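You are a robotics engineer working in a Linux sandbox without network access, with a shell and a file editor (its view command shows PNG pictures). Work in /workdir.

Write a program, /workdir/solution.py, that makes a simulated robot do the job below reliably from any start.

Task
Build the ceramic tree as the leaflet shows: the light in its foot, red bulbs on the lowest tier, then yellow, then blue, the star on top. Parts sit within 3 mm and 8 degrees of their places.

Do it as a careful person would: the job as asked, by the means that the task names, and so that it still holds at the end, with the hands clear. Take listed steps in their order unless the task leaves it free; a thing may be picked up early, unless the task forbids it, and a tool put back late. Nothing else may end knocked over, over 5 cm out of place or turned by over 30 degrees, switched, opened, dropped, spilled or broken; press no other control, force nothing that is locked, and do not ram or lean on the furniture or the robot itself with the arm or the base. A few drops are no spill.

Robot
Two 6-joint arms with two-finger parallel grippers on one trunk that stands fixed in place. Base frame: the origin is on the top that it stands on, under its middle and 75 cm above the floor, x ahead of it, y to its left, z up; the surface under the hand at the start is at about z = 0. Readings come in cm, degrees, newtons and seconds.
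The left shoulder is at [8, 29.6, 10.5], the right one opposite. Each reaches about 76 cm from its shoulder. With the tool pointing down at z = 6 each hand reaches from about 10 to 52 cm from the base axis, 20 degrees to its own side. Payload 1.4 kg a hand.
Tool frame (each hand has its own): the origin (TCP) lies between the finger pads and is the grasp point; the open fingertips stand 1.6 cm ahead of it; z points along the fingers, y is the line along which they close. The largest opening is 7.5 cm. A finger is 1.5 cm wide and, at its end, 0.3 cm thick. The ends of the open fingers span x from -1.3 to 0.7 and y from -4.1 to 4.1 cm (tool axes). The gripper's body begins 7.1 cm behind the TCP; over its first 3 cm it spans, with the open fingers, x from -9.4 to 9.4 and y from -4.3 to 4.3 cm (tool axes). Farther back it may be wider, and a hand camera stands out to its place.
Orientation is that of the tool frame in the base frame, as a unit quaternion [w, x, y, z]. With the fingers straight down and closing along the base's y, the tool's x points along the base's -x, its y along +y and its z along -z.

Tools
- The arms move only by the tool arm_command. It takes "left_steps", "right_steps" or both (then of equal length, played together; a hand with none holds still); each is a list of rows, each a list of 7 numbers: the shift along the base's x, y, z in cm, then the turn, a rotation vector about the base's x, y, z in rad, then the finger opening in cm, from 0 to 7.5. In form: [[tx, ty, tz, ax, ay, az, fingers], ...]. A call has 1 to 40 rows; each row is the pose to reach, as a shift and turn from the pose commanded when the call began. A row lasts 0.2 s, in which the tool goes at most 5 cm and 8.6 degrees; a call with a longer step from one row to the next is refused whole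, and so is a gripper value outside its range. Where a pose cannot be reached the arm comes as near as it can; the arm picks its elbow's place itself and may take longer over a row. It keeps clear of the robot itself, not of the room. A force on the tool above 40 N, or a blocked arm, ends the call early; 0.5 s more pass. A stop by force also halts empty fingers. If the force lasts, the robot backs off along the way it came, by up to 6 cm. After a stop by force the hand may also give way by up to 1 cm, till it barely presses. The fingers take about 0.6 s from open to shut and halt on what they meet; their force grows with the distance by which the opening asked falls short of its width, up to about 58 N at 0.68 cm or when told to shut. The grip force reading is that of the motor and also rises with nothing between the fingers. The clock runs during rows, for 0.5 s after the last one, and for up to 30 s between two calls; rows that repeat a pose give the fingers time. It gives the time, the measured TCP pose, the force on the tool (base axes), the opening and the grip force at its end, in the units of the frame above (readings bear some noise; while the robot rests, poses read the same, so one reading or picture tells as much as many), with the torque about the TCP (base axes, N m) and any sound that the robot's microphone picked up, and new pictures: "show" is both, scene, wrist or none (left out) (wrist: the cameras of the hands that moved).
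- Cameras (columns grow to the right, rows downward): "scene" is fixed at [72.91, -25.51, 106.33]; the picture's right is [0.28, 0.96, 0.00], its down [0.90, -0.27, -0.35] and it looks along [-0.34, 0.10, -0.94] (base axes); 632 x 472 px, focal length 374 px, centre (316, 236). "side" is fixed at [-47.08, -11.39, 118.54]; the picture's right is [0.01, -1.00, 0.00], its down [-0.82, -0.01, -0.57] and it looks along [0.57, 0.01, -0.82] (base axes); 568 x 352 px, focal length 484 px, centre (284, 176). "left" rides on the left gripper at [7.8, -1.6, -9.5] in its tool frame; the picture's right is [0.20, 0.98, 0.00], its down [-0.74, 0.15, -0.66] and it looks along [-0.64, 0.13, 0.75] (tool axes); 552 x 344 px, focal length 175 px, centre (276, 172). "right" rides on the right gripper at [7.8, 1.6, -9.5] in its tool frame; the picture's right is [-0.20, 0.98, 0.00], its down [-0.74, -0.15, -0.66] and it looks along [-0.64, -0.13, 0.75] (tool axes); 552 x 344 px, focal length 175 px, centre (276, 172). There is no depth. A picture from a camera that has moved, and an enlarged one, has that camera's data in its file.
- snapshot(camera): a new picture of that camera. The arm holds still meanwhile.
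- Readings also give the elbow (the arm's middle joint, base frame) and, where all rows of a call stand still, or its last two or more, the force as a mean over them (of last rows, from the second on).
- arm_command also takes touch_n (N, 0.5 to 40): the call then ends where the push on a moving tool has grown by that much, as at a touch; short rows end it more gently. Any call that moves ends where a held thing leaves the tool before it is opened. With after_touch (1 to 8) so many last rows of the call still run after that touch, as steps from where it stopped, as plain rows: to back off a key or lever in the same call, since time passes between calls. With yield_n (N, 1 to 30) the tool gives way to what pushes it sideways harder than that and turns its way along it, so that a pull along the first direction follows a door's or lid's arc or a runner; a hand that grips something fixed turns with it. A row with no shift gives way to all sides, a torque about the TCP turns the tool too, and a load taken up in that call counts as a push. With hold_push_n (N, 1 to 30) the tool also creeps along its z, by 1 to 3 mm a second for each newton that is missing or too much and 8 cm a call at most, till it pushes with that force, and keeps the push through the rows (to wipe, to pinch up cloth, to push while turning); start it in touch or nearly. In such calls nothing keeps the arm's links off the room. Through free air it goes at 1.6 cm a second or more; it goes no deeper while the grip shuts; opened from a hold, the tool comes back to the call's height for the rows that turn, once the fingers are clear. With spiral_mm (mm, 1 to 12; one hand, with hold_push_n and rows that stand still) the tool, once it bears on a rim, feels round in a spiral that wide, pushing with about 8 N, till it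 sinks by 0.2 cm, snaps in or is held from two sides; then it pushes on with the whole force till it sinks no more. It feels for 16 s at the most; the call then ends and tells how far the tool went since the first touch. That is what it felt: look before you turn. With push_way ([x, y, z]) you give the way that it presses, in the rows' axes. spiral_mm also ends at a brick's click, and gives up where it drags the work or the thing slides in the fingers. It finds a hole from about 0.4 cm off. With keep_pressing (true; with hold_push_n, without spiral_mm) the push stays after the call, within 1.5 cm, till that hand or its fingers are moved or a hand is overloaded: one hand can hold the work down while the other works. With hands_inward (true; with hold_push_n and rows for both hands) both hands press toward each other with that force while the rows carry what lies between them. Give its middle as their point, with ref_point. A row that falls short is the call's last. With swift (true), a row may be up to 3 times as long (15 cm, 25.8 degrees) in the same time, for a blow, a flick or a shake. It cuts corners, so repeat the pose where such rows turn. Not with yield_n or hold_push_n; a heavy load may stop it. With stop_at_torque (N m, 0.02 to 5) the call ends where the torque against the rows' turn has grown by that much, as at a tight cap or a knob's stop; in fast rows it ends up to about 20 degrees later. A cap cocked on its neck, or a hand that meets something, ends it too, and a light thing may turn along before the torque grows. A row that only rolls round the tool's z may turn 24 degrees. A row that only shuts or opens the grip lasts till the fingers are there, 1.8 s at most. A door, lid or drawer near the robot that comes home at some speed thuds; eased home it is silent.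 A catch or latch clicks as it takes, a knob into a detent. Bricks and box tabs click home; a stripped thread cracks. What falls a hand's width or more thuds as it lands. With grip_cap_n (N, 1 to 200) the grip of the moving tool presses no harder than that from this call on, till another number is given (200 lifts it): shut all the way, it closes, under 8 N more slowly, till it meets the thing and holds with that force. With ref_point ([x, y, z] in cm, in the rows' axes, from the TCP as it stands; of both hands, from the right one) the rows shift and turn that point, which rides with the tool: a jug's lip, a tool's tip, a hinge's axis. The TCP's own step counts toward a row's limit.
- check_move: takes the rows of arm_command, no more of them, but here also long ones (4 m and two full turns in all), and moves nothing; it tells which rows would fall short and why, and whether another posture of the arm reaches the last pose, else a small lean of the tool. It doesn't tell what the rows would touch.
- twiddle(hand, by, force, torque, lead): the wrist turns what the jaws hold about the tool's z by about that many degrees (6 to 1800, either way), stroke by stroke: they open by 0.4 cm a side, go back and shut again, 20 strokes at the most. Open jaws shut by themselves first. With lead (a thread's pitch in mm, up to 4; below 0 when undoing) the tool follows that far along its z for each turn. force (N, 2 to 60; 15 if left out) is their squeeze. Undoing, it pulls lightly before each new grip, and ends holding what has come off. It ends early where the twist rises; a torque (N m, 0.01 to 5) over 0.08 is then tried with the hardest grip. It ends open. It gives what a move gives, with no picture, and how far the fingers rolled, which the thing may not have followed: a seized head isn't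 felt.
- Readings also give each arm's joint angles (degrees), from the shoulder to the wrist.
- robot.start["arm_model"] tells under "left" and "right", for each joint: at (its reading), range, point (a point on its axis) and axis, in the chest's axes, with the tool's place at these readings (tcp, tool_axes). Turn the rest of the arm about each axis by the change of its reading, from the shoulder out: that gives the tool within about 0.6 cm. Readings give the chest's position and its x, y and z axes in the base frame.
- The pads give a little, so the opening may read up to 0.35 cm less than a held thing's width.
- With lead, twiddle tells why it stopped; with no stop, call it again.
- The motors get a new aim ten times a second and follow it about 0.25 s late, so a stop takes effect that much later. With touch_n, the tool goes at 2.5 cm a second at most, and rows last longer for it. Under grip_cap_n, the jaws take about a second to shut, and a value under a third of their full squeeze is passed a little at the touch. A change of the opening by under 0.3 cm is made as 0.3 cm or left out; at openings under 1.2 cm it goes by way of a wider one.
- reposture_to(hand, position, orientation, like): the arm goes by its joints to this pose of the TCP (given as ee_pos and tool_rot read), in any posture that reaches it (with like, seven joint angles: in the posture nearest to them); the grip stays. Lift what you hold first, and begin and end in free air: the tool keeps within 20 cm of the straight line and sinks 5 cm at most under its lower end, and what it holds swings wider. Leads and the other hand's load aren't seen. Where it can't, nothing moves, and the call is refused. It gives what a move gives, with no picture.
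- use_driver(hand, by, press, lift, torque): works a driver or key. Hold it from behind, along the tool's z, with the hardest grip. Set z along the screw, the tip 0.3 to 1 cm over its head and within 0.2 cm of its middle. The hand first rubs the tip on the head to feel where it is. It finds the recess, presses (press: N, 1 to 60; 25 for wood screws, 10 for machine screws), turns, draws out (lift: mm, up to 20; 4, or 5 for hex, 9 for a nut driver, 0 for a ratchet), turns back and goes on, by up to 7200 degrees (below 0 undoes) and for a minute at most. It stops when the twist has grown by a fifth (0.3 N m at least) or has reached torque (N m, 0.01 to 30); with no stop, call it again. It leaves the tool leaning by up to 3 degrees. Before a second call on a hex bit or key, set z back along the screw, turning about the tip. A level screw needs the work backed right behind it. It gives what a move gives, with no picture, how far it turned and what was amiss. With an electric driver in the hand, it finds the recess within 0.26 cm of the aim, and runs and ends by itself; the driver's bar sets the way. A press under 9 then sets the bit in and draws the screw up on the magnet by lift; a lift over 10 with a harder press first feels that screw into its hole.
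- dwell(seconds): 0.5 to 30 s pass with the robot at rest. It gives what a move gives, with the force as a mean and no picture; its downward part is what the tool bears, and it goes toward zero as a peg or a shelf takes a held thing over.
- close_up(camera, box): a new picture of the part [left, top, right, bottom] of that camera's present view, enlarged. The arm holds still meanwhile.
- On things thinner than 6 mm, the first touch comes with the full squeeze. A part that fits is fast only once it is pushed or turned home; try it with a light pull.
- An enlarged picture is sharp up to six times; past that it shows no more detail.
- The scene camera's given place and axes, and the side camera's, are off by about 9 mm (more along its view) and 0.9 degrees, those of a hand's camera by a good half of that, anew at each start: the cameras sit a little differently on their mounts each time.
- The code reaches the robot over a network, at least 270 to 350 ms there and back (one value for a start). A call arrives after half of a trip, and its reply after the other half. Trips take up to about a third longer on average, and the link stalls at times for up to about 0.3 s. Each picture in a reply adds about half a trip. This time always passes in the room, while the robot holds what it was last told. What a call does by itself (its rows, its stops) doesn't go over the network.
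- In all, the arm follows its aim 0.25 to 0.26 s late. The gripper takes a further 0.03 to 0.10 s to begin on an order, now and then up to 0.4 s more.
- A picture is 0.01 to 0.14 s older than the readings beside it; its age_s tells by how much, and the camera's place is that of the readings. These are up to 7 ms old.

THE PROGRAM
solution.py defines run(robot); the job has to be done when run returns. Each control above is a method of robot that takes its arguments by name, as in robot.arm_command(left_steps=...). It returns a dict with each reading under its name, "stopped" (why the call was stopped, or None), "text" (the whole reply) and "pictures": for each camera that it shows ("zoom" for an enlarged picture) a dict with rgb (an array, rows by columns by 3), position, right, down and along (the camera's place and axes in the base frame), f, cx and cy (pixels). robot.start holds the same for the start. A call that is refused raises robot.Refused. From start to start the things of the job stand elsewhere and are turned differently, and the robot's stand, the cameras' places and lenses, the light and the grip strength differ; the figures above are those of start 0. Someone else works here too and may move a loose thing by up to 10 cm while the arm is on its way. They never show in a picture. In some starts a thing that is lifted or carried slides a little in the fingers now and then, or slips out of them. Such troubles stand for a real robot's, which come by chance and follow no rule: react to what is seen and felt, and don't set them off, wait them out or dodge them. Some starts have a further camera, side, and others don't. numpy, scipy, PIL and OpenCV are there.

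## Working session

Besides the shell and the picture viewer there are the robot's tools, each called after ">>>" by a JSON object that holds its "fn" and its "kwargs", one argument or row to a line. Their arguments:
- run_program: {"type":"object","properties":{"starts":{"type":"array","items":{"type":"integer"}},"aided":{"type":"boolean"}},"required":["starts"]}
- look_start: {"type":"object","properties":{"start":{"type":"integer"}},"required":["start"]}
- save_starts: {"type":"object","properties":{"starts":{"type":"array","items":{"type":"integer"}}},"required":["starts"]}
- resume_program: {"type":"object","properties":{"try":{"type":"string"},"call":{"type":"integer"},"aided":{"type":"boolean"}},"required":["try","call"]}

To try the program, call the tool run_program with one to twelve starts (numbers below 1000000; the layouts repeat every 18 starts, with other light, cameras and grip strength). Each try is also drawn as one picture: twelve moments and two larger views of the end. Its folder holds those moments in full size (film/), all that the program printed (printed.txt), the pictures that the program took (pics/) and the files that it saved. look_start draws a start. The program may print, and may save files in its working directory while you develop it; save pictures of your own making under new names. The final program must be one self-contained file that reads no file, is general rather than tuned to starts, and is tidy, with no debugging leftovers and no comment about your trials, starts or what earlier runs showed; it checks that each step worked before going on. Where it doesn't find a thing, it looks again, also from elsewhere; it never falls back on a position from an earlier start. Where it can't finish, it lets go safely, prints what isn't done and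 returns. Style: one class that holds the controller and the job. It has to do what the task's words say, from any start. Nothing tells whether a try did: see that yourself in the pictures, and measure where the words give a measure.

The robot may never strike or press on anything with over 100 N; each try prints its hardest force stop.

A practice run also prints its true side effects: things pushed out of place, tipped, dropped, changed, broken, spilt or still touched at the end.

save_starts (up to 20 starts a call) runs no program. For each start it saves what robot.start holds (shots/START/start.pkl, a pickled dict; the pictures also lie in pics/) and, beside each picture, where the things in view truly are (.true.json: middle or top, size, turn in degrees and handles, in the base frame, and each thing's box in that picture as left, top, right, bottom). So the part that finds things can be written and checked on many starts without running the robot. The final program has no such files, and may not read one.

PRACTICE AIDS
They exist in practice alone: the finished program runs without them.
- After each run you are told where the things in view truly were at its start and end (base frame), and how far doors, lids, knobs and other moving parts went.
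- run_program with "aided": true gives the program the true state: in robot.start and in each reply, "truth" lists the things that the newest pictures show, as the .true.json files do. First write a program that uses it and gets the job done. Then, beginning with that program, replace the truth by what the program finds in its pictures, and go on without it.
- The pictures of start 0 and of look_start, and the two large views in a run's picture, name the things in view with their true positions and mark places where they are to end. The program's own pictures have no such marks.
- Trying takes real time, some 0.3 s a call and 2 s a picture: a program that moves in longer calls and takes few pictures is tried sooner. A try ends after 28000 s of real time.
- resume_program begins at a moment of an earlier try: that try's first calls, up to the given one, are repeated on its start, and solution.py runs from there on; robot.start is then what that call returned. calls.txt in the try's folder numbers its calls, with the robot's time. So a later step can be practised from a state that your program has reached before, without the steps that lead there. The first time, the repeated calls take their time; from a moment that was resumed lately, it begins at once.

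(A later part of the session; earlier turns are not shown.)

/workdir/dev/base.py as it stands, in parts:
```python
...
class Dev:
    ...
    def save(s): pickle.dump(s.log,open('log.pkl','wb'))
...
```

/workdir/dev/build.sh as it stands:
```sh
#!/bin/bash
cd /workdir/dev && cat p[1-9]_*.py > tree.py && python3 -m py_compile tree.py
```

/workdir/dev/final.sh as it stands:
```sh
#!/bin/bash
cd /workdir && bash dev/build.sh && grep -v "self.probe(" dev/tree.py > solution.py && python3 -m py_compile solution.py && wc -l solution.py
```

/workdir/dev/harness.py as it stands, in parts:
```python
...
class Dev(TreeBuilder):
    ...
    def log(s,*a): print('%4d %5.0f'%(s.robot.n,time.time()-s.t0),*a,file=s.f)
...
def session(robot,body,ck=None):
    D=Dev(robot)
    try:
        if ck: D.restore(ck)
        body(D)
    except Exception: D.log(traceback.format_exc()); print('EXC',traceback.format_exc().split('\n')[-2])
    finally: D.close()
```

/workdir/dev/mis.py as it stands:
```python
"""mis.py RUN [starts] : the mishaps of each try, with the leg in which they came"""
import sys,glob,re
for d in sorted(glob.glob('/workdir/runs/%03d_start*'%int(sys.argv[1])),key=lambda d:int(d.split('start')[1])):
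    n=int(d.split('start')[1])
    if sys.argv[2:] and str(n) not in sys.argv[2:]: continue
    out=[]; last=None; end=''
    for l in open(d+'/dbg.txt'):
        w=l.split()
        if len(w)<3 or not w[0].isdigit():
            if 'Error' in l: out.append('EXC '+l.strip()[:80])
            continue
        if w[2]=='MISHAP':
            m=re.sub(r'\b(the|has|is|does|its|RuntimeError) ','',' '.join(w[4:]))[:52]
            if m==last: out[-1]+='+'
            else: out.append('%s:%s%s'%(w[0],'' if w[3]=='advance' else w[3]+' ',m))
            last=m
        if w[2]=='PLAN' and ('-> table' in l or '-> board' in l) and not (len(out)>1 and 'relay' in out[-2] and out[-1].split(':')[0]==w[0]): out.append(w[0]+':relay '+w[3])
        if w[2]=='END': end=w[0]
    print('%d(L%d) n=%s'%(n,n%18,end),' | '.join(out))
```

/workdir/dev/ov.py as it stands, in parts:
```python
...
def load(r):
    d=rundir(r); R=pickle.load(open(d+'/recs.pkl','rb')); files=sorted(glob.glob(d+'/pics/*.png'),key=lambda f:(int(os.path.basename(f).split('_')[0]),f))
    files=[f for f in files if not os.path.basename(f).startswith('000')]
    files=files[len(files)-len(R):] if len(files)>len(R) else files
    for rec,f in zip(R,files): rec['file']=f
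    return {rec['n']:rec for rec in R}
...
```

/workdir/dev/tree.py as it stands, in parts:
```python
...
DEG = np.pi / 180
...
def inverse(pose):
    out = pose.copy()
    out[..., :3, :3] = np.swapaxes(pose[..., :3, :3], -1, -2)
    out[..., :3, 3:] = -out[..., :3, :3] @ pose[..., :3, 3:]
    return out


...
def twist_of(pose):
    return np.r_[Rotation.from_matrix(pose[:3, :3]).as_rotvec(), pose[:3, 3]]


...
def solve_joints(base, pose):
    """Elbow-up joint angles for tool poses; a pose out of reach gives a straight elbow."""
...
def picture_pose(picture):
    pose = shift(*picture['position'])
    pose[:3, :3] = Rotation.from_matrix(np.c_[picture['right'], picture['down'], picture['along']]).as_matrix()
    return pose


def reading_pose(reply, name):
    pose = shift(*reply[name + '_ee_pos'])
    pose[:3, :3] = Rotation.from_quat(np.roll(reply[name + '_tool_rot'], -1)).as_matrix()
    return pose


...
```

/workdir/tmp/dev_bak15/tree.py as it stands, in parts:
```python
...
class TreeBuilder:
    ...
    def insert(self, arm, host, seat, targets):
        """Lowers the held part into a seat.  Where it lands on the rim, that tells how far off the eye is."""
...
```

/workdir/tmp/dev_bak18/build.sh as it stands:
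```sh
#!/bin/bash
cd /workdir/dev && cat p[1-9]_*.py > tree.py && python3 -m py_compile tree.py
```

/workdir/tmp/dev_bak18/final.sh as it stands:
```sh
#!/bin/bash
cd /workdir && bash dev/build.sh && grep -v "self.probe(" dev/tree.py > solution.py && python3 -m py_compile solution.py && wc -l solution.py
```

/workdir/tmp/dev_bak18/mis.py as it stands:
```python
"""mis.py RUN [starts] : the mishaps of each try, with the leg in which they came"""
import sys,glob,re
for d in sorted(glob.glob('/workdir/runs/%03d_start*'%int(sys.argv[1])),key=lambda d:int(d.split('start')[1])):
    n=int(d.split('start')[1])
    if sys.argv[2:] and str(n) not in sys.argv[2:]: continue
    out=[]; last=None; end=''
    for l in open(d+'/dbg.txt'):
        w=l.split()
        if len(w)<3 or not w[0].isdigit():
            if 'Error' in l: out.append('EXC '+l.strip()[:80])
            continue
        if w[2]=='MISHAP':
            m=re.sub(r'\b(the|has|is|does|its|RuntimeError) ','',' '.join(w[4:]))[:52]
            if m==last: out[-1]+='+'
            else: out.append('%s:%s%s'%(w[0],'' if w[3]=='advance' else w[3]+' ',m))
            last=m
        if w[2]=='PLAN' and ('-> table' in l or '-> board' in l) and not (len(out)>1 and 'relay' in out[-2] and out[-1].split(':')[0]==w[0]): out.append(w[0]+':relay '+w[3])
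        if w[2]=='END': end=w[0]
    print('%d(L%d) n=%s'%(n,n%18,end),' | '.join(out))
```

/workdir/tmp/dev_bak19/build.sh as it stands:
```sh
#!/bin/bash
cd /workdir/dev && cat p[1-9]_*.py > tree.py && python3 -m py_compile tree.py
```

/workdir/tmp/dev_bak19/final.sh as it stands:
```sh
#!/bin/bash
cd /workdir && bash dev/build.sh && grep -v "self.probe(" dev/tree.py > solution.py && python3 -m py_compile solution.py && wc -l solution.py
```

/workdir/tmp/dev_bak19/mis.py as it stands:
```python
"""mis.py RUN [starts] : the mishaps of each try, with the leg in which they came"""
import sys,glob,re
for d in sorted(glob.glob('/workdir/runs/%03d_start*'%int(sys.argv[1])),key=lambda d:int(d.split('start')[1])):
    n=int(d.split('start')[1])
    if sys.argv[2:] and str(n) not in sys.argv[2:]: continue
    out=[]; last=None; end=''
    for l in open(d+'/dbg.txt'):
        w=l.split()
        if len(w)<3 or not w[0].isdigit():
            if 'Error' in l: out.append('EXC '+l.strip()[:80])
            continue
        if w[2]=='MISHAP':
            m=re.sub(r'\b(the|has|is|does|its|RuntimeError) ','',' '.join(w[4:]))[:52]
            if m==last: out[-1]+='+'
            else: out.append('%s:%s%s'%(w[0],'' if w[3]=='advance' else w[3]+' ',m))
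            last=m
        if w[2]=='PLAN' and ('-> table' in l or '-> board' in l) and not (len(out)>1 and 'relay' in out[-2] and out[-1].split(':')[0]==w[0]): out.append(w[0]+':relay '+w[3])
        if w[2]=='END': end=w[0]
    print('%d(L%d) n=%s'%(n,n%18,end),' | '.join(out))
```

```bash
cd /workdir; bash dev/final.sh; python3 dev/mis.py 27 60 64 56 | cut -c1-200
```

```text
1889 solution.py
56(L2) n=669 36:relay foot | 384:right arm falls short+ | 385:relay blue | 550:LookupError no yellow bulb to be seen++
60(L6) n=155 37:relay foot | 59:right arm not come to aim | 60:relay foot | 65:foot not where it was | 70:right hand lost sight of work | 72:relay foot+ | 104:right arm was stopped: stopped in row 9 (
64(L10) n=528 87:relay foot | 105:left arm not come to aim | 106:relay foot | 107:left arm was stopped: stopped in row 3 (left hand):  | 327:relay yellow | 364:left hand lost sight of work+ | 382:rela
```

>>> {"fn": "run_program", "kwargs": {
  "starts": [73]
}}

```text
start 73: the program ran to its end; ended at 704 s after 450 calls; force stops 0; side effects: none; picture: runs/028_start73/film.png
truly, at the start (base frame, cm): tree foot middle [28.4, -29.5, 2.8], turned 132.0 degrees; battery light middle [45.4, -35.7, 1.3], turned 43.0 degrees; large tree tier middle [51.4, -51.1, 3.0], turned 2.0 degrees; red peg bulb middle [24.7, 8.3, 1.9], turned 66.0 degrees; red peg bulb middle [43.2, -24.8, 1.9], turned -149.0 degrees; red peg bulb middle [8.4, 14.5, 1.9], turned -133.0 degrees; red peg bulb middle [39.3, -37.5, 1.9], turned 141.0 degrees; medium tree tier middle [58.5, -26.2, 2.8], turned -38.0 degrees; yellow peg bulb middle [51.4, -15.9, 1.9], turned 48.0 degrees; yellow peg bulb middle [33.2, 14.8, 1.9], turned 170.0 degrees; yellow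 peg bulb middle [9.7, -3.8, 1.9], turned -39.0 degrees; yellow peg bulb middle [30.7, 4.8, 1.9], turned 46.0 degrees; small tree tier middle [17.7, -22.2, 2.6], turned -46.0 degrees; blue peg bulb middle [38.3, -8.8, 1.9], turned 144.0 degrees; blue peg bulb middle [49.2, -9.1, 1.9], turned 18.0 degrees; blue peg bulb middle [42.6, -5.6, 1.9], turned 80.0 degrees
truly, at the end (base frame, cm): tree foot middle [32.8, -27.4, 2.8], turned -150.0 degrees; battery light middle [32.7, -27.5, 5.7], turned 42.0 degrees; large tree tier middle [32.8, -27.4, 7.0], turned 31.0 degrees; red peg bulb middle [34.5, -20.5, 6.6], turned 110.0 degrees; red peg bulb middle [25.8, -25.7, 6.6], turned 121.0 degrees; red peg bulb middle [39.7, -29.2, 6.6], turned 113.0 degrees; medium tree tier middle [32.7, -27.5, 11.2], turned 31.0 degrees; yellow peg bulb middle [27.8, -30.4, 11.0], turned 64.0 degrees; yellow peg bulb middle [29.8, -22.5, 11.0], turned 98.0 degrees; yellow peg bulb middle [37.6, -24.5, 11.0], turned 46.0 degrees; small tree tier middle [32.7, -27.5, 15.0], turned 31.0 degrees; blue peg bulb middle [37.0, -28.5, 15.0], turned 114.0 degrees; blue peg bulb middle [33.8, -23.2, 15.0], turned 79.0 degrees; blue peg bulb middle [28.3, -26.4, 15.0], turned 34.0 degrees; blue peg bulb middle [31.6, -31.8, 15.0], turned -47.0 degrees; tree tip middle [32.7, -27.5, 18.6], turned -59.0 degrees
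The tree is built.
```

View /workdir/runs/028_start73/film.png

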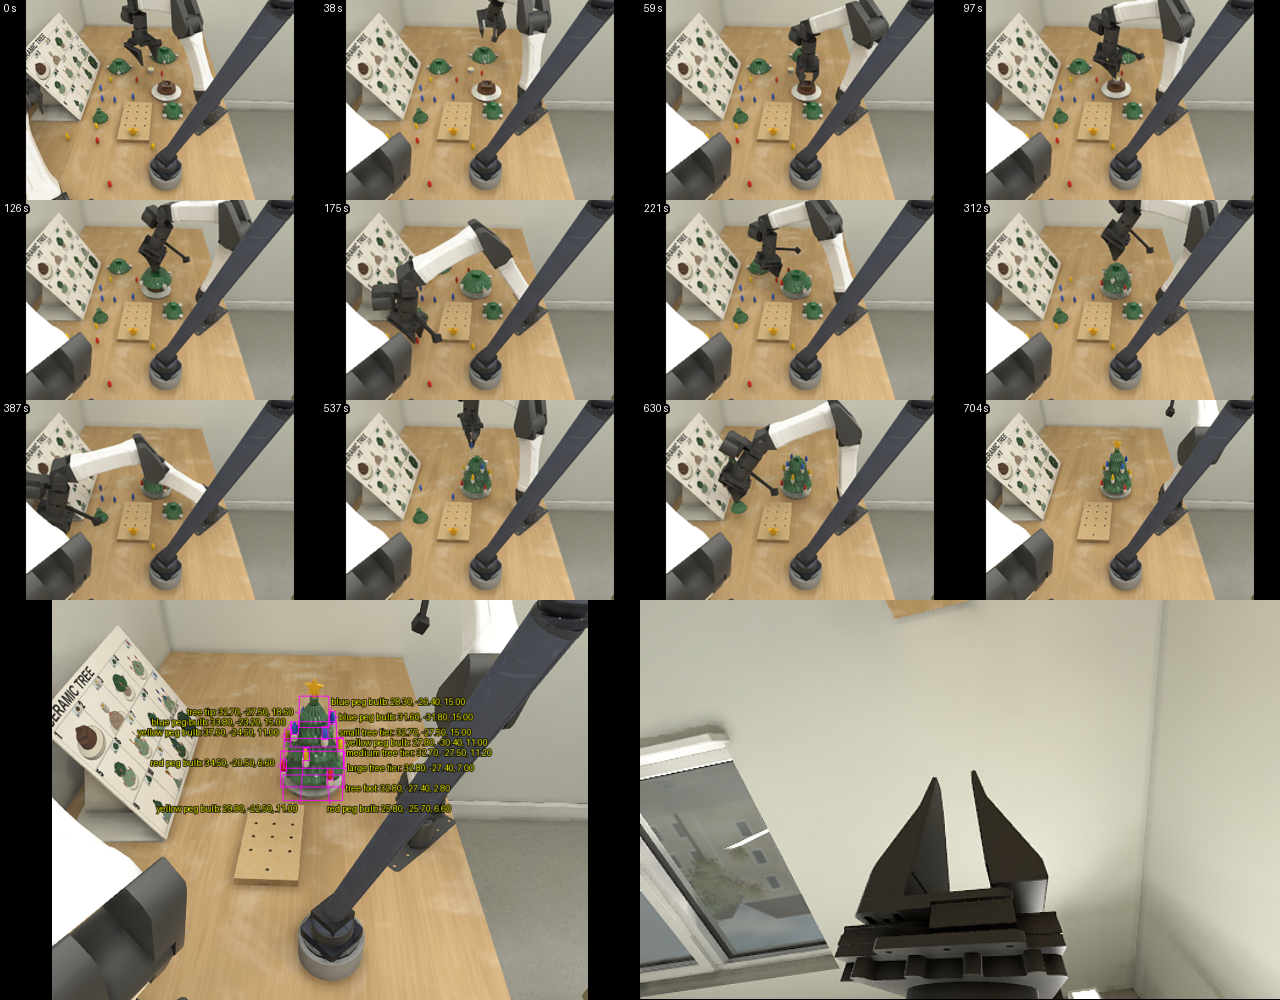

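```bash
cd /workdir; cat dev/seg.sh; bash dev/seg.sh 27 60 30 108 190 | grep -v "  pic" | head -90
```

```text
#!/bin/bash
# seg.sh RUN START from to [width] [filter]
awk -v a=$3 -v b=$4 '$1>=a && $1<=b' /workdir/runs/$(printf %03d $1)_start$2/dbg.txt | grep -E "${6:-.}" | sed -E 's/^ *([0-9]+) +[0-9]+ +/\1 /; s/ +/ /g; s/\[ /[/g; s/ \]/]/g; s/ [0-9.]+s$//' | cut -c1-${5:-150}
30 pic right f174 !large:0.53/1 foot:0.87/2 !medium:0.50/2 small:0.90/1 tip:0.74/0 star:0.62/2 red:1.00/0 board:0.96/2
31 route right [43.3 0.9 15.2] [50. 31. 68. 55. 44. 54.] miss [-0.17 0.05 0.16]
33 pic right f174 !large:0.61/2 foot:0.98/4 medium:0.69/2 light:0.62/0 blue:1.00/0 blue:0.93/0
35 route right [26. -11.7 17.7] [52. -1. 94. 88. -1. -98.] miss [0.07 -0.07 -0.13]
37 pic right f174 foot:0.96/2 small:0.89/3 tip:0.88/0 star:0.76/0 board:0.97/3
37 SEARCH []
37 PLAN foot [51.7 -1. -0.] right tilt 30 cost 5.6 -> table [40. -20. 0.]
38 route right [51.7 -1.1 12.3] [33. 47. 43. 60. 1. 3.] miss [0.29 -0.05 0.48]
39 pic right f174 foot:0.91/2 !large:0.59/1 medium:0.70/0 tip:0.85/0 light:0.78/1 blue:0.92/0
40 slide [-0.24 0.05 -4.77] miss [0.01 0.11 -0.49] F [3. 2. 1.] w 6.11
41 pic right f323 foot:0.95/5 large:0.86/0 medium:0.73/1 light:0.81/2 yellow:0.75/0 blue:1.00/1
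42 slide [-0.17 0.07 0.65] miss [0.03 0.02 -0.42] F [2. 1. 0.] w 6.11
43 pic right f322 foot:0.96/2 large:0.82/0 medium:0.67/0 light:0.85/1 yellow:0.75/0 blue:1.00/0
44 slide [-0.06 0.07 0.5] miss [-0.2 -0.12 -0.08] F [-1. -1. -1.] w 6.11
45 pic right f332 foot:0.96/1 large:0.88/0 medium:0.76/0 light:0.90/0 yellow:0.80/0 blue:1.00/0
46 alight [0.17 0.19 -1.24] miss [0.03 0.01 0.56] F [2. 1. 2.] w 6.14
47 pic right f320 foot:0.96/0 large:0.81/0 medium:0.72/0 light:0.86/0 yellow:0.71/0 blue:1.00/0
48 alight [-0.05 0.04 -0.59] miss [0.04 -0.03 0.53] F [0. -1. 1.] w 6.11
49 pic right f321 foot:0.96/1 large:0.80/0 medium:0.68/0 light:0.84/0 yellow:0.68/0 blue:1.00/0
50 alight [-0.03 0.04 -0.61] miss [0.11 0.05 0.56] F [-1. -1. 3.] w 6.14
51 pic right f318 foot:0.95/1 large:0.79/0 medium:0.67/0 light:0.83/0 yellow:0.63/0 blue:1.00/0
52 alight [-0.12 0.03 -0.6] miss [0.05 0.02 0.57] F [0. -1. 6.] w 6.14
53 pic right f321 foot:0.95/0 large:0.83/0 medium:0.74/0 light:0.86/1 yellow:0.71/0 blue:1.00/0
54 alight [-0.04 0.02 -0.57] miss [0.04 0.01 0.53] F [-2. -2. 4.] w 6.14
55 pic right f321 foot:0.95/1 large:0.85/0 medium:0.74/0 light:0.92/0 yellow:0.71/0 blue:1.00/0
56 alight [-0.07 0.03 -0.57] miss [0.13 -0.03 0.56] F [-1. -1. 9.] w 6.14
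57 pic right f318 foot:0.95/0 large:0.85/0 medium:0.74/0 light:0.86/1 yellow:0.74/0 blue:1.00/0
58 alight [-0.12 0.03 -0.56] miss [0.07 0.04 0.51] F [-2. -1. 10.] w 6.14
59 pic right f320 foot:0.96/2 large:0.85/0 medium:0.71/0 light:0.86/0 yellow:0.67/0 blue:1.00/0
59 MISHAP advance RuntimeError the right arm does not come to its aim
60 slide [0. -0. 4.] miss [-0.41 -0.14 -2.52] F [-4. -2. -1.] w 6.11
60 PLAN foot [51.6 -1. -0.] left tilt 30 cost 7.9 -> table [40. -12. 0.]
61 route right [25.6 -46.3 40.] [-41. -26. 77. 64. -2. -1.] miss [-0.01 0.37 -0.46]
62 route left [51.8 -0.9 12.8] [-32. 58. 20. 73. 13. 24.] miss [0.31 -0.12 0.99]
63 pic left f174 !foot:0.00/0 !foot:0.00/0 !large:0.04/0 !medium:0.00/0 !light:0.00/0 !yellow:0.25/2 !blue:0.00/0 !blue:0.00/0 !light:0.20/0 !light:0.33/0 !light:0.17/0 star:0.75/0 !blue:0.4
64 pic left f308 !foot:0.08/1 !foot:0.06/14 !star:0.12/0 !light:0.14/0 !light:0.30/0 yellow:0.72/1 !blue:0.60/1 blue:0.67/1 0.2s +yellow[69.7 -4. 0.] +blue[50.6 -21.2 0.]
65 pic left f174 !medium:0.14/2 !star:0.32/0 !small:0.29/0 foot:0.92/8 light:0.80/0 yellow:0.91/0 blue:1.00/0 blue:0.83/0 0.2s +foot[52.5 -1.9 0.] +light[59.6 -14.5 -0.] +yellow[65.2 -1.6 -0
65 MISHAP advance RuntimeError the foot is not where it was
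65 PLAN foot [52.5 -1.9 0.] right tilt 30 cost 5.2 -> table [40. -16. 0.]
66 route left [30.8 35. 40.7] [12. -26. 76. 65. 2. 0.] miss [-0.53 0.13 -0.11]
67 route right [52. -2.1 11.1] [34. 57. 25. 75. 16. 31.] miss [-0.27 -0.17 -0.79]
68 pic right f174 foot:0.89/20 medium:0.73/7 !star:0.07/0 light:0.75/2 !blue:0.15/0 blue:1.00/1 blue:1.00/1 !medium:0.33/0 0.2s -star[75.4 -6.4 0.7] -blue[50.2 -18.8 0.]
69 slide [0.17 1.25 -2.68] miss [-0.01 -0.02 -0.66] F [3. 2. 0.] w 6.11
70 pic right f325 !foot:0.12/1 !foot:0.12/0 !medium:0.01/0 !light:0.05/1 !yellow:0.06/0 !yellow:0.00/0 !blue:0.00/1 !blue:0.56/0 0.2s -light[59.3 -13.3 0.] -yellow[64.8 -0.7 -0.] -blue[57.6 
70 MISHAP advance RuntimeError the right hand has lost sight of its work
71 slide [0. 0. 3.33] miss [0.28 0.29 2.] F [-1. -0. -1.] w 6.11
71 SEARCH light
72 pic right f174 !foot:0.07/0 !medium:0.10/1 !blue:0.00/0 large:0.69/1 !large:0.41/0 light:0.91/2 !yellow:0.62/0 blue:1.00/3 blue:0.86/1 0.3s +large[76.6 16.9 -0.] +light[63.5 -14.2 0.] +bl
72 PLAN foot [52.4 -1.1 0.] right tilt 30 cost 7.2 -> table [40. -16. 0.]
73 route right [51.6 -1.4 9.6] [35. 59. 23. 76. 17. 31.] miss [-0.49 -0.24 -1.74]
74 pic right f174 foot:0.94/3 !large:0.08/0 !light:0.06/0 !blue:0.00/0 !blue:0.08/0 medium:0.67/2 !medium:0.34/1 light:0.91/0 yellow:1.00/0 blue:1.00/0 blue:1.00/0 0.3s +medium[68.2 12.7 -0.
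75 slide [0.42 0.46 -1.33] miss [0.19 0.19 0.47] F [4. 2. 2.] w 6.11
76 pic right f316 !foot:0.10/2 !foot:0.10/1 !medium:0.03/0 !light:0.00/1 !yellow:0.06/0 !yellow:0.00/0 !blue:0.00/0 !blue:0.50/0 0.2s -yellow[68.2 -2.4 0.] -light[59.6 -13.4 -0.] -yellow[64.
76 MISHAP advance RuntimeError the right hand has lost sight of its work
77 slide [0. 0. 2.67] miss [0.33 0.33 1.28] F [-3. -2. -1.] w 6.11
77 SEARCH light
78 pic right f174 !foot:0.04/1 !medium:0.06/0 !blue:0.00/0 !large:0.58/6 !large:0.46/0 !light:0.41/0 yellow:0.77/0 blue:0.76/2 !blue:0.62/0 0.3s +yellow[71.7 -0.1 0.] +blue[51. -16.6 0.] -me
79 route right [25.6 -46.9 40.1] [-40. -25. 75. 66. -0. -1.] miss [-0.18 0.05 -0.26]
80 pic scene f939 foot:0.97/9 small:0.81/0 tip:0.90/0 star:0.70/0 yellow:1.00/0 yellow:1.00/0 red:1.00/0 red:1.00/0 blue:0.94/0 blue:1.00/0 !yellow:0.00/0 !blue:0.00/0 board:1.00/0 large:0.9
80 PLAN light [59. -13.3 -0.] right tilt 38 cost 3.9 -> foot 0 [52.3 -1.2 4.4]
81 route right [58.5 -13.5 9.1] [20. 41. 61. 43. 13. 17.] miss [-0.13 -0.2 0.11]
82 pic right f174 light:0.91/1 large:0.68/0 medium:0.76/0 yellow:1.00/0
83 slide [-0.03 -0.01 -5.2] miss [0.03 -0.17 -0.03] F [1. 0. 1.] w 4.61
84 pic right f699 light:0.91/2 large:0.70/1
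85 alight [-0.1 0.07 -1.28] miss [0.03 -0.02 -0.05] F [0. 0. 1.] w 4.61
86 pic right f699 light:0.87/11 large:0.73/0
87 alight [-0.1 0.24 0.01] miss [0.07 0.07 -0.08] F [-0. -1. 2.] w 4.61
88 pic right f699 light:0.84/1 large:0.74/0
89 grip -> 2.85 22.8
90 slide [-0. -0. 6.] miss [-0.01 0.09 -0.61] F [-1. 0. -1.] w 2.85
91 pic right f699 light:0.82/0 large:0.83/1
92 route right [52. -1.1 12.3] [33. 38. 58. 47. 1. 3.] miss [-0.06 0.08 -0.14]
93 pic right f316 foot:0.93/8 light:0.78/0 large:0.79/5 medium:0.75/2 yellow:1.00/0 blue:1.00/0
94 alight [-0.22 -0.12 -3.51] miss [-0.22 -0.07 -0.37] F [-0. 1. 1.] w 2.85
95 pic right f661 foot:0.94/1 light:0.67/0 large:0.83/1 medium:0.87/1 yellow:1.00/0 blue:1.00/0
96 alight [0.17 0.07 0.24] miss [-0.01 -0.05 0.61] F [1. 2. -0.] w 2.85
97 pic right f567 foot:0.93/1 light:0.76/0 large:0.86/1 medium:0.89/0 yellow:1.00/0 blue:1.00/0
98 alight [-0.01 0.06 -0.64] miss [-0.05 -0.03 -0.22] F [-0. 0. -0.] w 2.85
99 pic right f633 foot:0.90/1 light:0.71/0 large:0.86/0 medium:0.91/1 yellow:1.00/0 blue:1.00/0
99 REL aligned [-0.08 0.04 1.47] tilt [0.11 -0.15] yaw 0.2 sd [0.07 0.04 0.03] host [52.16 -1.23 -0.01] ht 0.1
100 slide [0. 0. -1.67] miss [0.08 0.03 0.23] F [1. 0. 2.] w 2.85
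100 REL down [0.01 0.08 0.03] tilt [-0.11 -0.19] yaw 0.1 sd [0.1 0.08 0.11] host [52.16 -1.23 -0.01] ht 0.1
101 release -> 4.54 [-0.07 -0.08 -0.1]
102 slide [0. 0. 3.05] miss [-0.04 -0.01 -0.01] F [2. 1. 0.] w 4.54
103 pic right f675 light:0.99/0 large:0.87/1 foot:0.85/0 medium:0.87/1 yellow:1.00/0 blue:1.00/0
103 REL released [-0. 0.07 0.13] tilt [-0. -0.08] yaw 0.0 sd [0.1 0.03 0.06] host [52.15 -1.24 -0.01] ht 0.1
103 PLAN large tier [79.1 -10. -0.] right tilt 38 cost 7.3 -> foot 0 [52.2 -1.2 4.]
104 TEXT stopped in row 9 (right hand): the arm was blocked; the commanded pose is now the measured one
104 MISHAP advance RuntimeError the right arm was stopped: stopped in row 9 (right hand): the arm was blocked; the commanded pose is now the measured one
104 PLAN large tier [79.1 -10. -0.] right tilt 38 cost 9.8 -> foot 0 [52.2 -1.2 4.]
```

```bash
cd /workdir; export OMP_NUM_THREADS=1 OPENBLAS_NUM_THREADS=1; python3 dev/ov.py 27:60 3 552 47 59 63 68 70 76; grep -n "foot" runs/027_start60/*.txt | grep -i truly | head -2 | cut -c1-200; ls runs/027_start60 | head -20
```

```text
calls.txt
ck_103.pkl
ck_104.pkl
ck_109.pkl
ck_114.pkl
ck_115.pkl
ck_117.pkl
ck_124.pkl
ck_129.pkl
ck_130.pkl
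ck_134.pkl
ck_135.pkl
ck_136.pkl
ck_150.pkl
ck_153.pkl
ck_37.pkl
ck_60.pkl
ck_65.pkl
ck_71.pkl
ck_72.pkl
```

View /workdir/tmp/m.png

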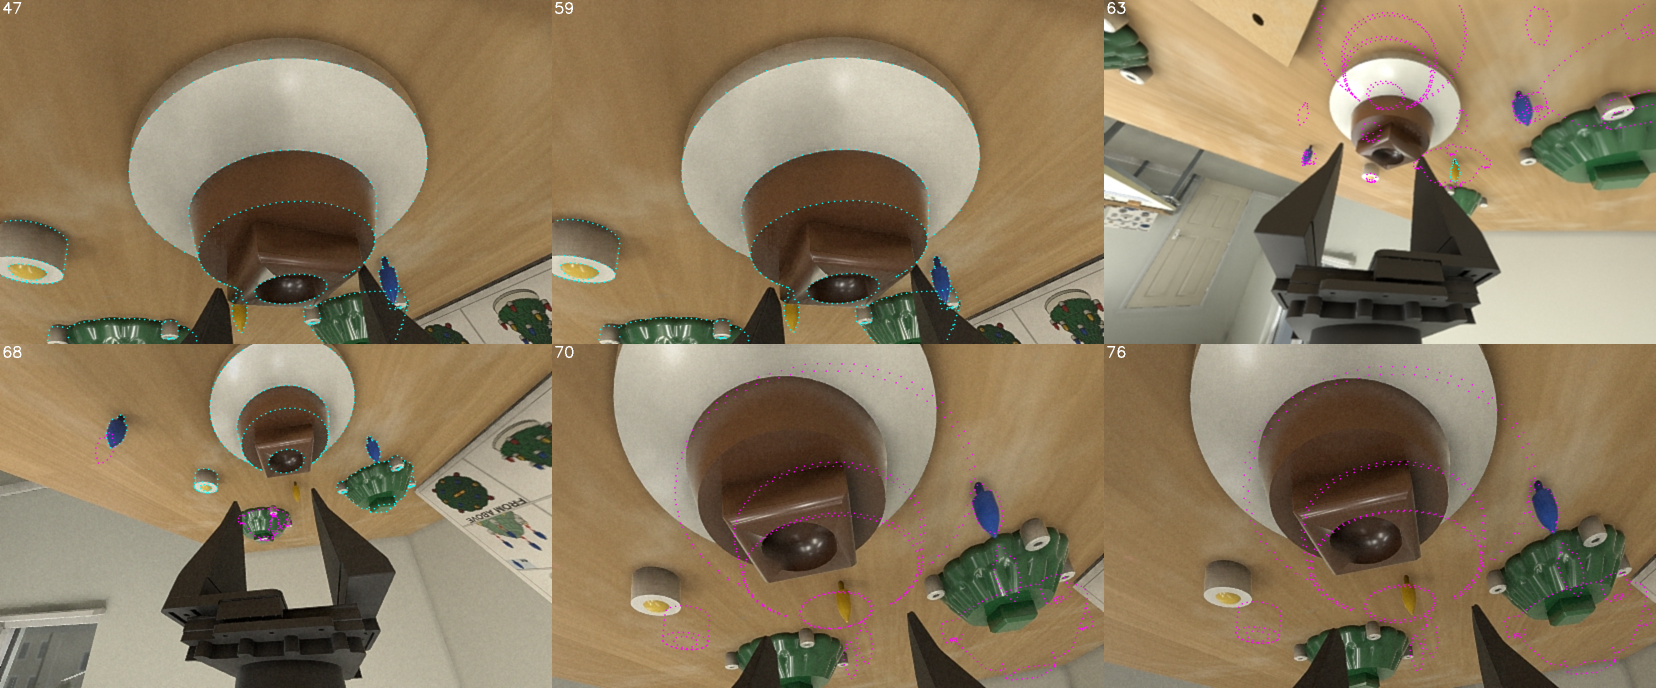

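```bash
cd /workdir; export OMP_NUM_THREADS=1 OPENBLAS_NUM_THREADS=1; cat > tmp/k1.py <<'E'
import sys,pickle; sys.path.insert(0,'dev')
from tree import *
np.set_printoptions(precision=2,suppress=True,linewidth=200)
R=pickle.load(open('runs/027_start60/recs.pkl','rb'))
for r in R:
    if r['n'] in (59,63,64,65,68,70,72,74,76,78):
        a=r['arms'][0 if r['cam']=='left' else 1]
        P=picture_pose(r['pic'])
        print(r['n'],r['cam'],a[0]/DEG,'err',a[1][:6]/DEG,a[1][6:12]/DEG,'eye-given',twist_of(inverse(P)@r['eye'])*(57,57,57,1,1,1))
E
python3 tmp/k1.py; sed -n 60,72p runs/027_start60/calls.txt | cut -c1-250
```

```text
59 right [32.3  42.76 61.9  40.25  0.16  2.28] err [ 0.69  0.85 -0.6   4.67  0.99  0.02] [-0.1  -0.06 -0.02  0.05  0.07 -0.  ] eye-given [ 4.31 -0.72 -2.13 -0.16 -0.1  -2.23]
63 left [-32.34  58.89  17.23  71.88  11.92  23.51] err [0.27 0.75 0.92 3.25 1.6  0.09] [-0. -0. -0. -0.  0. -0.] eye-given [ 3.81 -1.14 -1.7  -0.01 -0.35 -1.83]
64 left [-32.37  61.21  13.76  74.48  11.91  23.48] err [0.27 0.75 0.92 3.25 1.6  0.09] [ 0.  0. -0. -0. -0. -0.] eye-given [ 3.81 -1.12 -1.71  0.   -0.25 -1.81]
65 left [-32.35  62.29  13.76  75.85  11.93  23.51] err [0.24 0.9  0.72 3.33 1.54 0.09] [ 0.    0.02  0.01  0.   -0.   -0.  ] eye-given [ 3.89 -1.11 -1.74  0.01 -0.2  -1.8 ]
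68 right [33.78 55.62 26.37 69.77 15.41 31.14] err [ 0.62  0.82 -0.54  4.61  1.01  0.  ] [-0. -0. -0.  0.  0.  0.] eye-given [ 2.68 -1.07 -4.01 -0.82 -0.21 -1.91]
70 right [34.8  51.26 42.19 56.84 15.81 31.65] err [ 0.48  1.23 -0.93  5.02  1.04 -0.07] [-0.01  0.03  0.    0.   -0.01 -0.01] eye-given [ 3.02 -1.3  -4.35 -1.08 -0.39 -1.65]
72 right [34.84 57.11 19.43 71.17 15.82 31.72] err [ 0.48  1.23 -0.93  5.02  1.04 -0.07] [-0.  0.  0.  0. -0. -0.] eye-given [ 3.01 -1.29 -4.32 -1.12 -0.42 -1.7 ]
74 right [34.89 57.67 24.63 70.36 15.68 31.51] err [ 0.49  1.3  -0.96  5.03  1.02 -0.07] [-0.    0.03  0.01  0.   -0.01  0.  ] eye-given [ 3.09 -1.32 -4.36 -1.08 -0.44 -1.64]
76 right [34.99 52.06 40.43 58.39 15.67 31.67] err [ 0.42  1.35 -1.11  5.13  1.04 -0.06] [-0.04  0.    0.    0.    0.01 -0.  ] eye-given [ 3.02 -1.43 -4.31 -1.12 -0.34 -1.56]
78 right [35.07 55.31 25.26 67.88 15.6  31.69] err [ 0.42  1.35 -1.11  5.13  1.04 -0.06] [-0.02  0.    0.    0.    0.   -0.  ] eye-given [ 3.04 -1.4  -4.3  -1.15 -0.39 -1.61]
60 89.4 s arm_command
61 94.5 s arm_command
62 98.7 s arm_command
63 99.1 s snapshot
64 99.8 s close_up
65 100.4 s snapshot
66 105.1 s arm_command
67 109.9 s arm_command
68 110.4 s snapshot
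69 112.3 s arm_command
70 112.7 s close_up
71 114.6 s arm_command
72 115.0 s snapshot
```

```bash
cd /workdir; bash dev/build.sh; cat > solution.py <<'F'
import sys; sys.path.insert(0,'/workdir/dev')
from harness import *
def body(D):
    arm=D.arms[1]
    def show(r,tag): D.log(tag,r['clock'],r['right_ee_pos'],r['right_tool_rot'],r['right_joint angles'],(solve_joints(arm.mount,reading_pose(r,'right'))/DEG).round(1))
    D.log([k for k in D.robot.start])
    show(D.robot.start,'start')
    for k in range(5):
        r=D.robot.snapshot(camera='right'); p=r['pictures']['right']; D.log(list(r),p.get('age_s'),p['position'],p['along'])
        show(D.robot.dwell(seconds=0.5),'dwell')
def run(robot): session(robot,body)
F
```

```text
(no output)
```

>>> {"fn": "resume_program", "kwargs": {
  "try": "027_start60",
  "call": 69
}}

```text
start 60: the program crashed; ended at 121 s after 10 calls; force stops 0; side effects: none; picture: runs/029_start60/film.png
truly, at the start (base frame, cm): tree foot middle [53.1, -1.0, 2.8], turned -3.0 degrees; battery light middle [59.9, -12.9, 1.3], turned 119.0 degrees; large tree tier middle [80.0, -9.6, 3.0], turned 14.0 degrees; red peg bulb middle [9.3, -7.4, 1.9], turned 73.0 degrees; red peg bulb middle [31.3, 12.0, 1.9], turned -124.0 degrees; red peg bulb middle [9.8, 15.5, 1.9], turned 26.0 degrees; red peg bulb middle [25.8, 24.5, 1.9], turned -60.0 degrees; medium tree tier middle [69.1, 13.0, 2.8], turned -8.0 degrees; yellow peg bulb middle [31.9, 18.4, 1.9], turned -119.0 degrees; yellow peg bulb middle [65.6, -0.6, 1.9], turned -155.0 degrees; yellow peg bulb middle [29.1, -5.8, 1.9], turned 104.0 degrees; yellow peg bulb middle [16.1, 13.2, 1.9], turned -24.0 degrees; small tree tier middle [28.8, -12.8, 2.6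], turned 92.0 degrees; blue peg bulb middle [49.6, -15.5, 1.9], turned -127.0 degrees; blue peg bulb middle [58.2, 8.9, 1.9], turned 84.0 degrees; blue peg bulb middle [26.3, 16.9, 1.9], turned -166.0 degrees
truly, at the end (base frame, cm): tree foot middle [53.1, -1.0, 2.8], turned -3.0 degrees; battery light middle [59.9, -12.9, 1.3], turned 119.0 degrees; large tree tier middle [80.0, -9.6, 3.0], turned 14.0 degrees; red peg bulb middle [9.3, -7.4, 1.9], turned 73.0 degrees; red peg bulb middle [31.3, 12.0, 1.9], turned -124.0 degrees; red peg bulb middle [9.8, 15.5, 1.9], turned 26.0 degrees; red peg bulb middle [25.8, 24.5, 1.9], turned -60.0 degrees; medium tree tier middle [69.1, 13.0, 2.8], turned -8.0 degrees; yellow peg bulb middle [31.9, 18.4, 1.9], turned -119.0 degrees; yellow peg bulb middle [65.6, -0.6, 1.9], turned -155.0 degrees; yellow peg bulb middle [29.1, -5.8, 1.9], turned 104.0 degrees; yellow peg bulb middle [16.1, 13.2, 1.9], turned -24.0 degrees; small tree tier middle [28.8, -12.8, 2.6], turned 92.0 degrees; blue peg bulb middle [49.6, -15.5, 1.9], turned -127.0 degrees; blue peg bulb middle [58.2, 8.9, 1.9], turned 84.0 degrees; blue peg bulb middle [26.3, 16.9, 1.9], turned -166.0 degrees
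Traceback (most recent call last):
  File "solution.py", line 11, in run
    def run(robot): session(robot,body)
                    ~~~~~~~^^^^^^^^^^^^
  File "/workdir/dev/harness.py", line 107, in session
    finally: D.close()
             ~~~~~~~^^
  File "/workdir/dev/harness.py", line 99, in close
    if end: s.dump(); s.log('END robot time %.0f clock %.0f'%(s.robot.t,s.robot.clock))
            ~~~~~~^^
  File "/workdir/dev/harness.py", line 91, in dump
    for a in s.arms: s.log('   ',a.name,a.errors[:6]/DEG,'sd',np.sqrt(np.diag(s.spread))[a.slot:a.slot+6]/DEG,'base',a.errors[12:]*(57,57,57,1,1,1),'cam',twist_of(inverse(a.camera.given)@a.camera.pose)*(57,57,57,1,1,1))
                                                                                                                                                                           ^^^^^^^^
AttributeError: 'types.SimpleNamespace' object has no attribute 'camera'
```

```bash
cd /workdir; cut -c1-330 runs/029_start60/dbg.txt | head -14; ls runs/029_start60/pics | head -20
```

```text
   0     0 ['stopped', 'text', 'clock', 'left_ee_pos', 'left_tool_rot', 'left_contact_force', 'left_wrist_torque', 'left_grip_width', 'left_grip_force', 'left_joint angles', 'left_elbow', 'right_ee_pos', 'right_tool_rot', 'right_contact_force', 'right_wrist_torque', 'right_grip_width', 'right_grip_force', 'right_joint angles', '
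   0     0 start 112.3 [53.23, 0.06, 8.22] [0.279, 0.008, 0.96, 0.024] [34.8, 52.0, 0.0, 41.9, 57.3, 105.8, 31.7] [34.8 51.9 42.  57.2 15.8 31.7]
   1     1 ['stopped', 'text', 'taken', 'pictures'] 0.094 [41.52  1.47 12.6 ] [ 0.95 -0.12 -0.29]
   2     2 dwell 114.1 [53.34, 0.14, 9.11] [0.288, 0.009, 0.957, 0.03] [34.8, 50.8, 0.0, 42.4, 56.7, 105.8, 31.7] [34.8 50.8 42.5 56.6 15.8 31.6]
   3     4 ['stopped', 'text', 'taken', 'pictures'] 0.122 [41.49  1.46 12.88] [ 0.95 -0.12 -0.28]
   4     5 dwell 115.9 [53.33, 0.14, 9.11] [0.288, 0.009, 0.957, 0.03] [34.8, 50.8, 0.0, 42.5, 56.7, 105.8, 31.7] [34.8 50.7 42.6 56.6 15.8 31.6]
   5     6 ['stopped', 'text', 'taken', 'pictures'] 0.094 [41.48  1.46 12.88] [ 0.95 -0.12 -0.28]
   6     8 dwell 117.6 [53.32, 0.14, 9.11] [0.288, 0.009, 0.957, 0.03] [34.8, 50.8, 0.0, 42.5, 56.7, 105.8, 31.7] [34.9 50.7 42.7 56.5 15.8 31.7]
   7     9 ['stopped', 'text', 'taken', 'pictures'] 0.092 [41.48  1.46 12.88] [ 0.95 -0.12 -0.28]
   8    10 dwell 119.4 [53.32, 0.14, 9.11] [0.288, 0.009, 0.957, 0.03] [34.8, 50.8, 0.0, 42.5, 56.7, 105.8, 31.7] [34.9 50.7 42.7 56.5 15.8 31.7]
   9    12 ['stopped', 'text', 'taken', 'pictures'] 0.114 [41.47  1.46 12.89] [ 0.95 -0.12 -0.28]
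  10    12 dwell 121.1 [53.31, 0.14, 9.11] [0.288, 0.009, 0.957, 0.03] [34.8, 50.7, 0.0, 42.6, 56.7, 105.8, 31.7] [34.9 50.7 42.7 56.5 15.8 31.7]
089_right.json
089_right.png
091_right.json
091_right.png
093_right.json
093_right.png
095_right.json
095_right.png
098_right.json
098_right.png
```

```bash
cd /workdir; python3 - <<'E'
from PIL import Image
import glob
fs=sorted(glob.glob('runs/029_start60/pics/*.png'))[:3]
im=Image.new('RGB',(552*3,344))
for i,f in enumerate(fs): im.paste(Image.open(f),(552*i,0))
im.save('tmp/m.png')
E
cat runs/029_start60/pics/089_right.json | head -c 600; echo; cat runs/029_start60/pics/091_right.json | head -c 600
```

```text
{"position": [41.52, 1.47, 12.6], "right": [0.1705, 0.9711, 0.1674], "down": [0.2606, -0.2083, 0.9427], "along": [0.9502, -0.117, -0.2887], "f": 174.9, "cx": 276.0, "cy": 172.0, "age_s": 0.094}
{"position": [41.49, 1.46, 12.88], "right": [0.1693, 0.9701, 0.1735], "down": [0.2536, -0.2131, 0.9436], "along": [0.9524, -0.1157, -0.2821], "f": 174.9, "cx": 276.0, "cy": 172.0, "age_s": 0.122}
```

View /workdir/tmp/m.png

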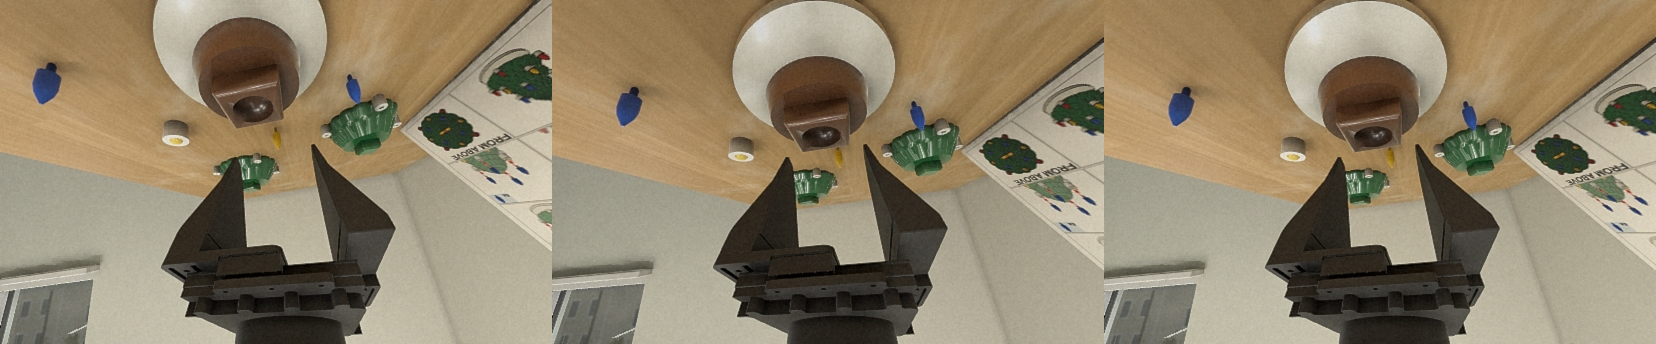

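```bash
cd /workdir; bash dev/seg.sh 27 60 104 160 170 | grep -v "^[0-9]* pic scene" | head -80; cat dev/ck.py
```

```text
104 TEXT stopped in row 9 (right hand): the arm was blocked; the commanded pose is now the measured one
104 MISHAP advance RuntimeError the right arm was stopped: stopped in row 9 (right hand): the arm was blocked; the commanded pose is now the measured one
104 PLAN large tier [79.1 -10. -0.] right tilt 38 cost 9.8 -> foot 0 [52.2 -1.2 4.]
105 route right [63.5 -14.5 2.6] [16. 67. 25. 58. 2. 2.] miss [-1.76 -0.54 -4.23]
106 pic right f174 !large:0.14/0 !large:0.14/0 !large:0.14/0 !medium:0.57/4 yellow:1.00/11
107 pic right f699 !large:0.05/1 !large:0.39/1 !large:0.05/1
108 pic right f174 medium:0.67/2 yellow:0.81/0
108 MISHAP advance RuntimeError the large tier is not where it was
109 slide [-1.06 -0.3 3.58] miss [-0.32 -0.07 -3.38] F [-7. -3. -1.] w 5.15
109 SEARCH large tier
110 pic right f174 medium:0.64/3 yellow:0.80/1
111 route right [25.5 -46.8 42.5] [-41. -22. 66. 69. -1. 0.] miss [-0.17 0.22 2.65]
114 PLAN large tier [77.8 -18.3 0.] right tilt 38 cost 6.8 -> foot 0 [52.2 -1.3 4.]
115 TEXT stopped in row 20 (right hand): the arm was blocked (hand on something outside); the commanded pose is now the measured one
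115 MISHAP advance RuntimeError the right arm was stopped: stopped in row 20 (right hand): the arm was blocked (hand on something outside); the commanded pose is now the 
115 PLAN large tier [77.8 -18.3 0.] right tilt 45 cost 9.6 -> foot 0 [52.2 -1.3 4.]
116 TEXT stopped in row 2 (right hand): the arm was blocked; the commanded pose is now the measured one
116 MISHAP advance RuntimeError the right arm was stopped: stopped in row 2 (right hand): the arm was blocked; the commanded pose is now the measured one
117 TEXT stopped in row 5 (right hand): the arm was blocked (hand on something outside); the commanded pose is now the measured one
117 MISHAP recover RuntimeError the right arm was stopped: stopped in row 5 (right hand): the arm was blocked (hand on something outside); the commanded pose is now the m
117 PLAN large tier [77.8 -18.3 0.] right tilt 38 cost 10.9 -> foot 0 [52.2 -1.3 4.]
118 route right [64.5 -20.4 3.1] [10. 67. 24. 59. 1. 1.] miss [-1.78 -0.16 -4.48]
119 pic right f174 large:0.73/3 !medium:0.43/1 yellow:1.00/13
120 route right [65.3 -20.5 5.5] [10. 64. 24. 57. 1. 1.] miss [-0.9 -0.33 -2.03]
121 pic right f174 !large:0.10/1 !large:0.23/5 !large:0.10/1 !medium:0.00/3 !yellow:0.17/3 0.1s -yellow[64.8 -0.9 -0.]
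122 pic right f699 !large:0.17/6 !large:0.25/2 !large:0.17/6
123 pic right f174 !medium:0.06/0 !tip:0.36/0 !yellow:0.58/0
123 MISHAP advance RuntimeError the large tier is not where it was
124 slide [-1.03 -0.17 3.59] miss [1.05 0.23 -3.49] F [-6. -1. -0.] w 5.15
124 SEARCH large tier
125 pic right f174 !medium:0.54/1
126 route right [23.5 -46.8 39.5] [-46. -23. 69. 73. -6. -3.] miss [-2.17 0.24 -0.22]
129 PLAN large tier [77.9 -18.3 0.] right tilt 38 cost 6.6 -> foot 0 [52.2 -1.3 4.]
130 TEXT stopped in row 20 (right hand): the arm was blocked; the commanded pose is now the measured one
130 MISHAP advance RuntimeError the right arm was stopped: stopped in row 20 (right hand): the arm was blocked; the commanded pose is now the measured one
130 PLAN large tier [77.9 -18.3 0.] right tilt 45 cost 8.9 -> foot 0 [52.2 -1.3 4.]
131 route right [66.6 -20.2 1.5] [10. 71. 21. 55. 1. 1.] miss [-2.45 -0.39 -7.35]
132 pic right f174 !large:0.18/1 !large:0.31/2 !large:0.18/1
133 pic right f699 large:0.63/16
134 TEXT right hand out of reach, approached as far as the arm can: row 1 (row 1: the arm is stretched; short by 1.3 cm and 1.0 degrees)
134 MISHAP advance RuntimeError the right arm falls short
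134 PLAN large tier [78.3 -18.3 -0.] right tilt 60 cost 18.8 -> foot 0 [52.3 -1.3 4.]
135 TEXT right hand out of reach, approached as far as the arm can: row 4 (row 4: the arm is stretched; short by 1.3 cm and 2.0 degrees)
135 MISHAP advance RuntimeError the right arm falls short
135 MAKEWAY?
135 PLAN tug large tier [78.28 -18.25 -0.]
136 TEXT stopped in row 5 (right hand): the arm was blocked; the commanded pose is now the measured one
136 MISHAP advance RuntimeError the right arm was stopped: stopped in row 5 (right hand): the arm was blocked; the commanded pose is now the measured one
136 MAKEWAY?
136 PLAN tug large tier [78.28 -18.25 -0.]
137 route right [70.4 -24.9 4.6] [1. 57. 49. 25. -13. 12.] miss [-0.17 0.05 -0.87]
138 pic right f174 large:0.65/9
139 route right [70.1 -24.9 3.7] [1. 57. 51. 23. -13. 12.] miss [-0.38 0. -1.76]
140 pic right f174 !large:0.58/1 large:0.71/1
141 slide [1.53 0.01 -0.86] miss [0.24 0.06 1.71] F [-2. 1. -0.] w 2.37
142 pic right f412 large:0.68/2
143 slide [-0.36 -0.01 -2.15] miss [0.02 0.02 -0.26] F [-2. 0. -0.] w 2.37
144 pic right f442 large:0.64/1
145 tug [1.71 0.39 -2.3] miss [0.16 0.11 1.03] F [-5. 0. 1.] w 2.37
146 grip -> 1.73 16.0
147 slide [-5.92 -0.99 0.8] miss [0.29 -0.02 -0.54] F [1. 1. -1.] w 1.66
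148 release -> 2.37 [-0.04 0.07 -0.08]
149 slide [-0. 0. 6.] miss [-0.01 0.02 -1.04] F [0. 0. -1.] w 2.37
150 pic right f174 !small:0.16/0
150 SEARCH large tier
151 pic right f174 !small:0.18/0
152 route right [25.6 -46.9 40.4] [-40. -24. 73. 66. -1. 0.] miss [-0.05 0.14 0.73]
153 PLAN large tier [72.7 -18.5 0.] right tilt 30 cost 8.0 -> foot 0 [52.2 -1.3 4.]
154 TEXT stopped in row 19 (right hand): the arm was blocked; the commanded pose is now the measured one
154 MISHAP advance RuntimeError the right arm was stopped: stopped in row 19 (right hand): the arm was blocked; the commanded pose is now the measured one
155 route right [27. -46.7 43.6] [-33. -23. 69. 62. 8. 1.] miss [1.37 0.31 3.96]
155 leaflet [54.27 23.01 0.01] yaw 89 tilt 0.1 seen 0 sd [1.26 0.63 0.72]
155 star [24.16 2.84 0.69] yaw 79 tilt 4.4 seen 13 sd [0.64 0.38 0.38]
155 yellow bulb [30.88 18.36 -0.] yaw 0 tilt 0.3 seen 14 sd [0.1 0.41 0.39]
155 yellow bulb [28.03 -6.1 -0.] yaw 0 tilt 0.1 seen 17 sd [0.1 0.38 0.38]
155 red bulb [24.77 24.49 -0.] yaw 0 tilt 0.2 seen 14 sd [0.1 0.43 0.38]
155 red bulb [30.25 11.9 0.] yaw 0 tilt 0.2 seen 14 sd [0.1 0.4 0.38]
155 blue bulb [33.75 9.58 0.6] yaw 88 tilt 89.9 seen 14 sd [4.97 0.07 0.39]
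155 blue bulb [25.27 16.82 0.] yaw 0 tilt 0.3 seen 14 sd [0.1 0.41 0.38]
155 board [24.16 2.86 0.03] yaw -0 tilt 0.0 seen 22 sd [0.35 0.38 0.38]
import sys; sys.path[:0]=['/workdir/dev','/workdir']
from harness import *
import ov,glob
def ck(run,n=None):
    d=ov.rundir(run); cks=sorted(int(f.split('_')[-1][:-4]) for f in glob.glob(d+'/ck_*.pkl')); n=max(c for c in cks if n is None or c<=n)
    D=Dev.__new__(Dev); D.f=open(os.devnull,'w'); D.t0=time.time(); D.recs=[]; D.robot=SimpleNamespace(n=n,Refused=Exception); D.restore(d+'/ck_%d.pkl'%n); os.chdir('/workdir/tmp'); return D
def names(D,arm): return ['table','own0','own1']+[t.kind for t in D.things if t is not arm.held]+['keepout','plinth','o0','o1','o2','o3','ohand']
```

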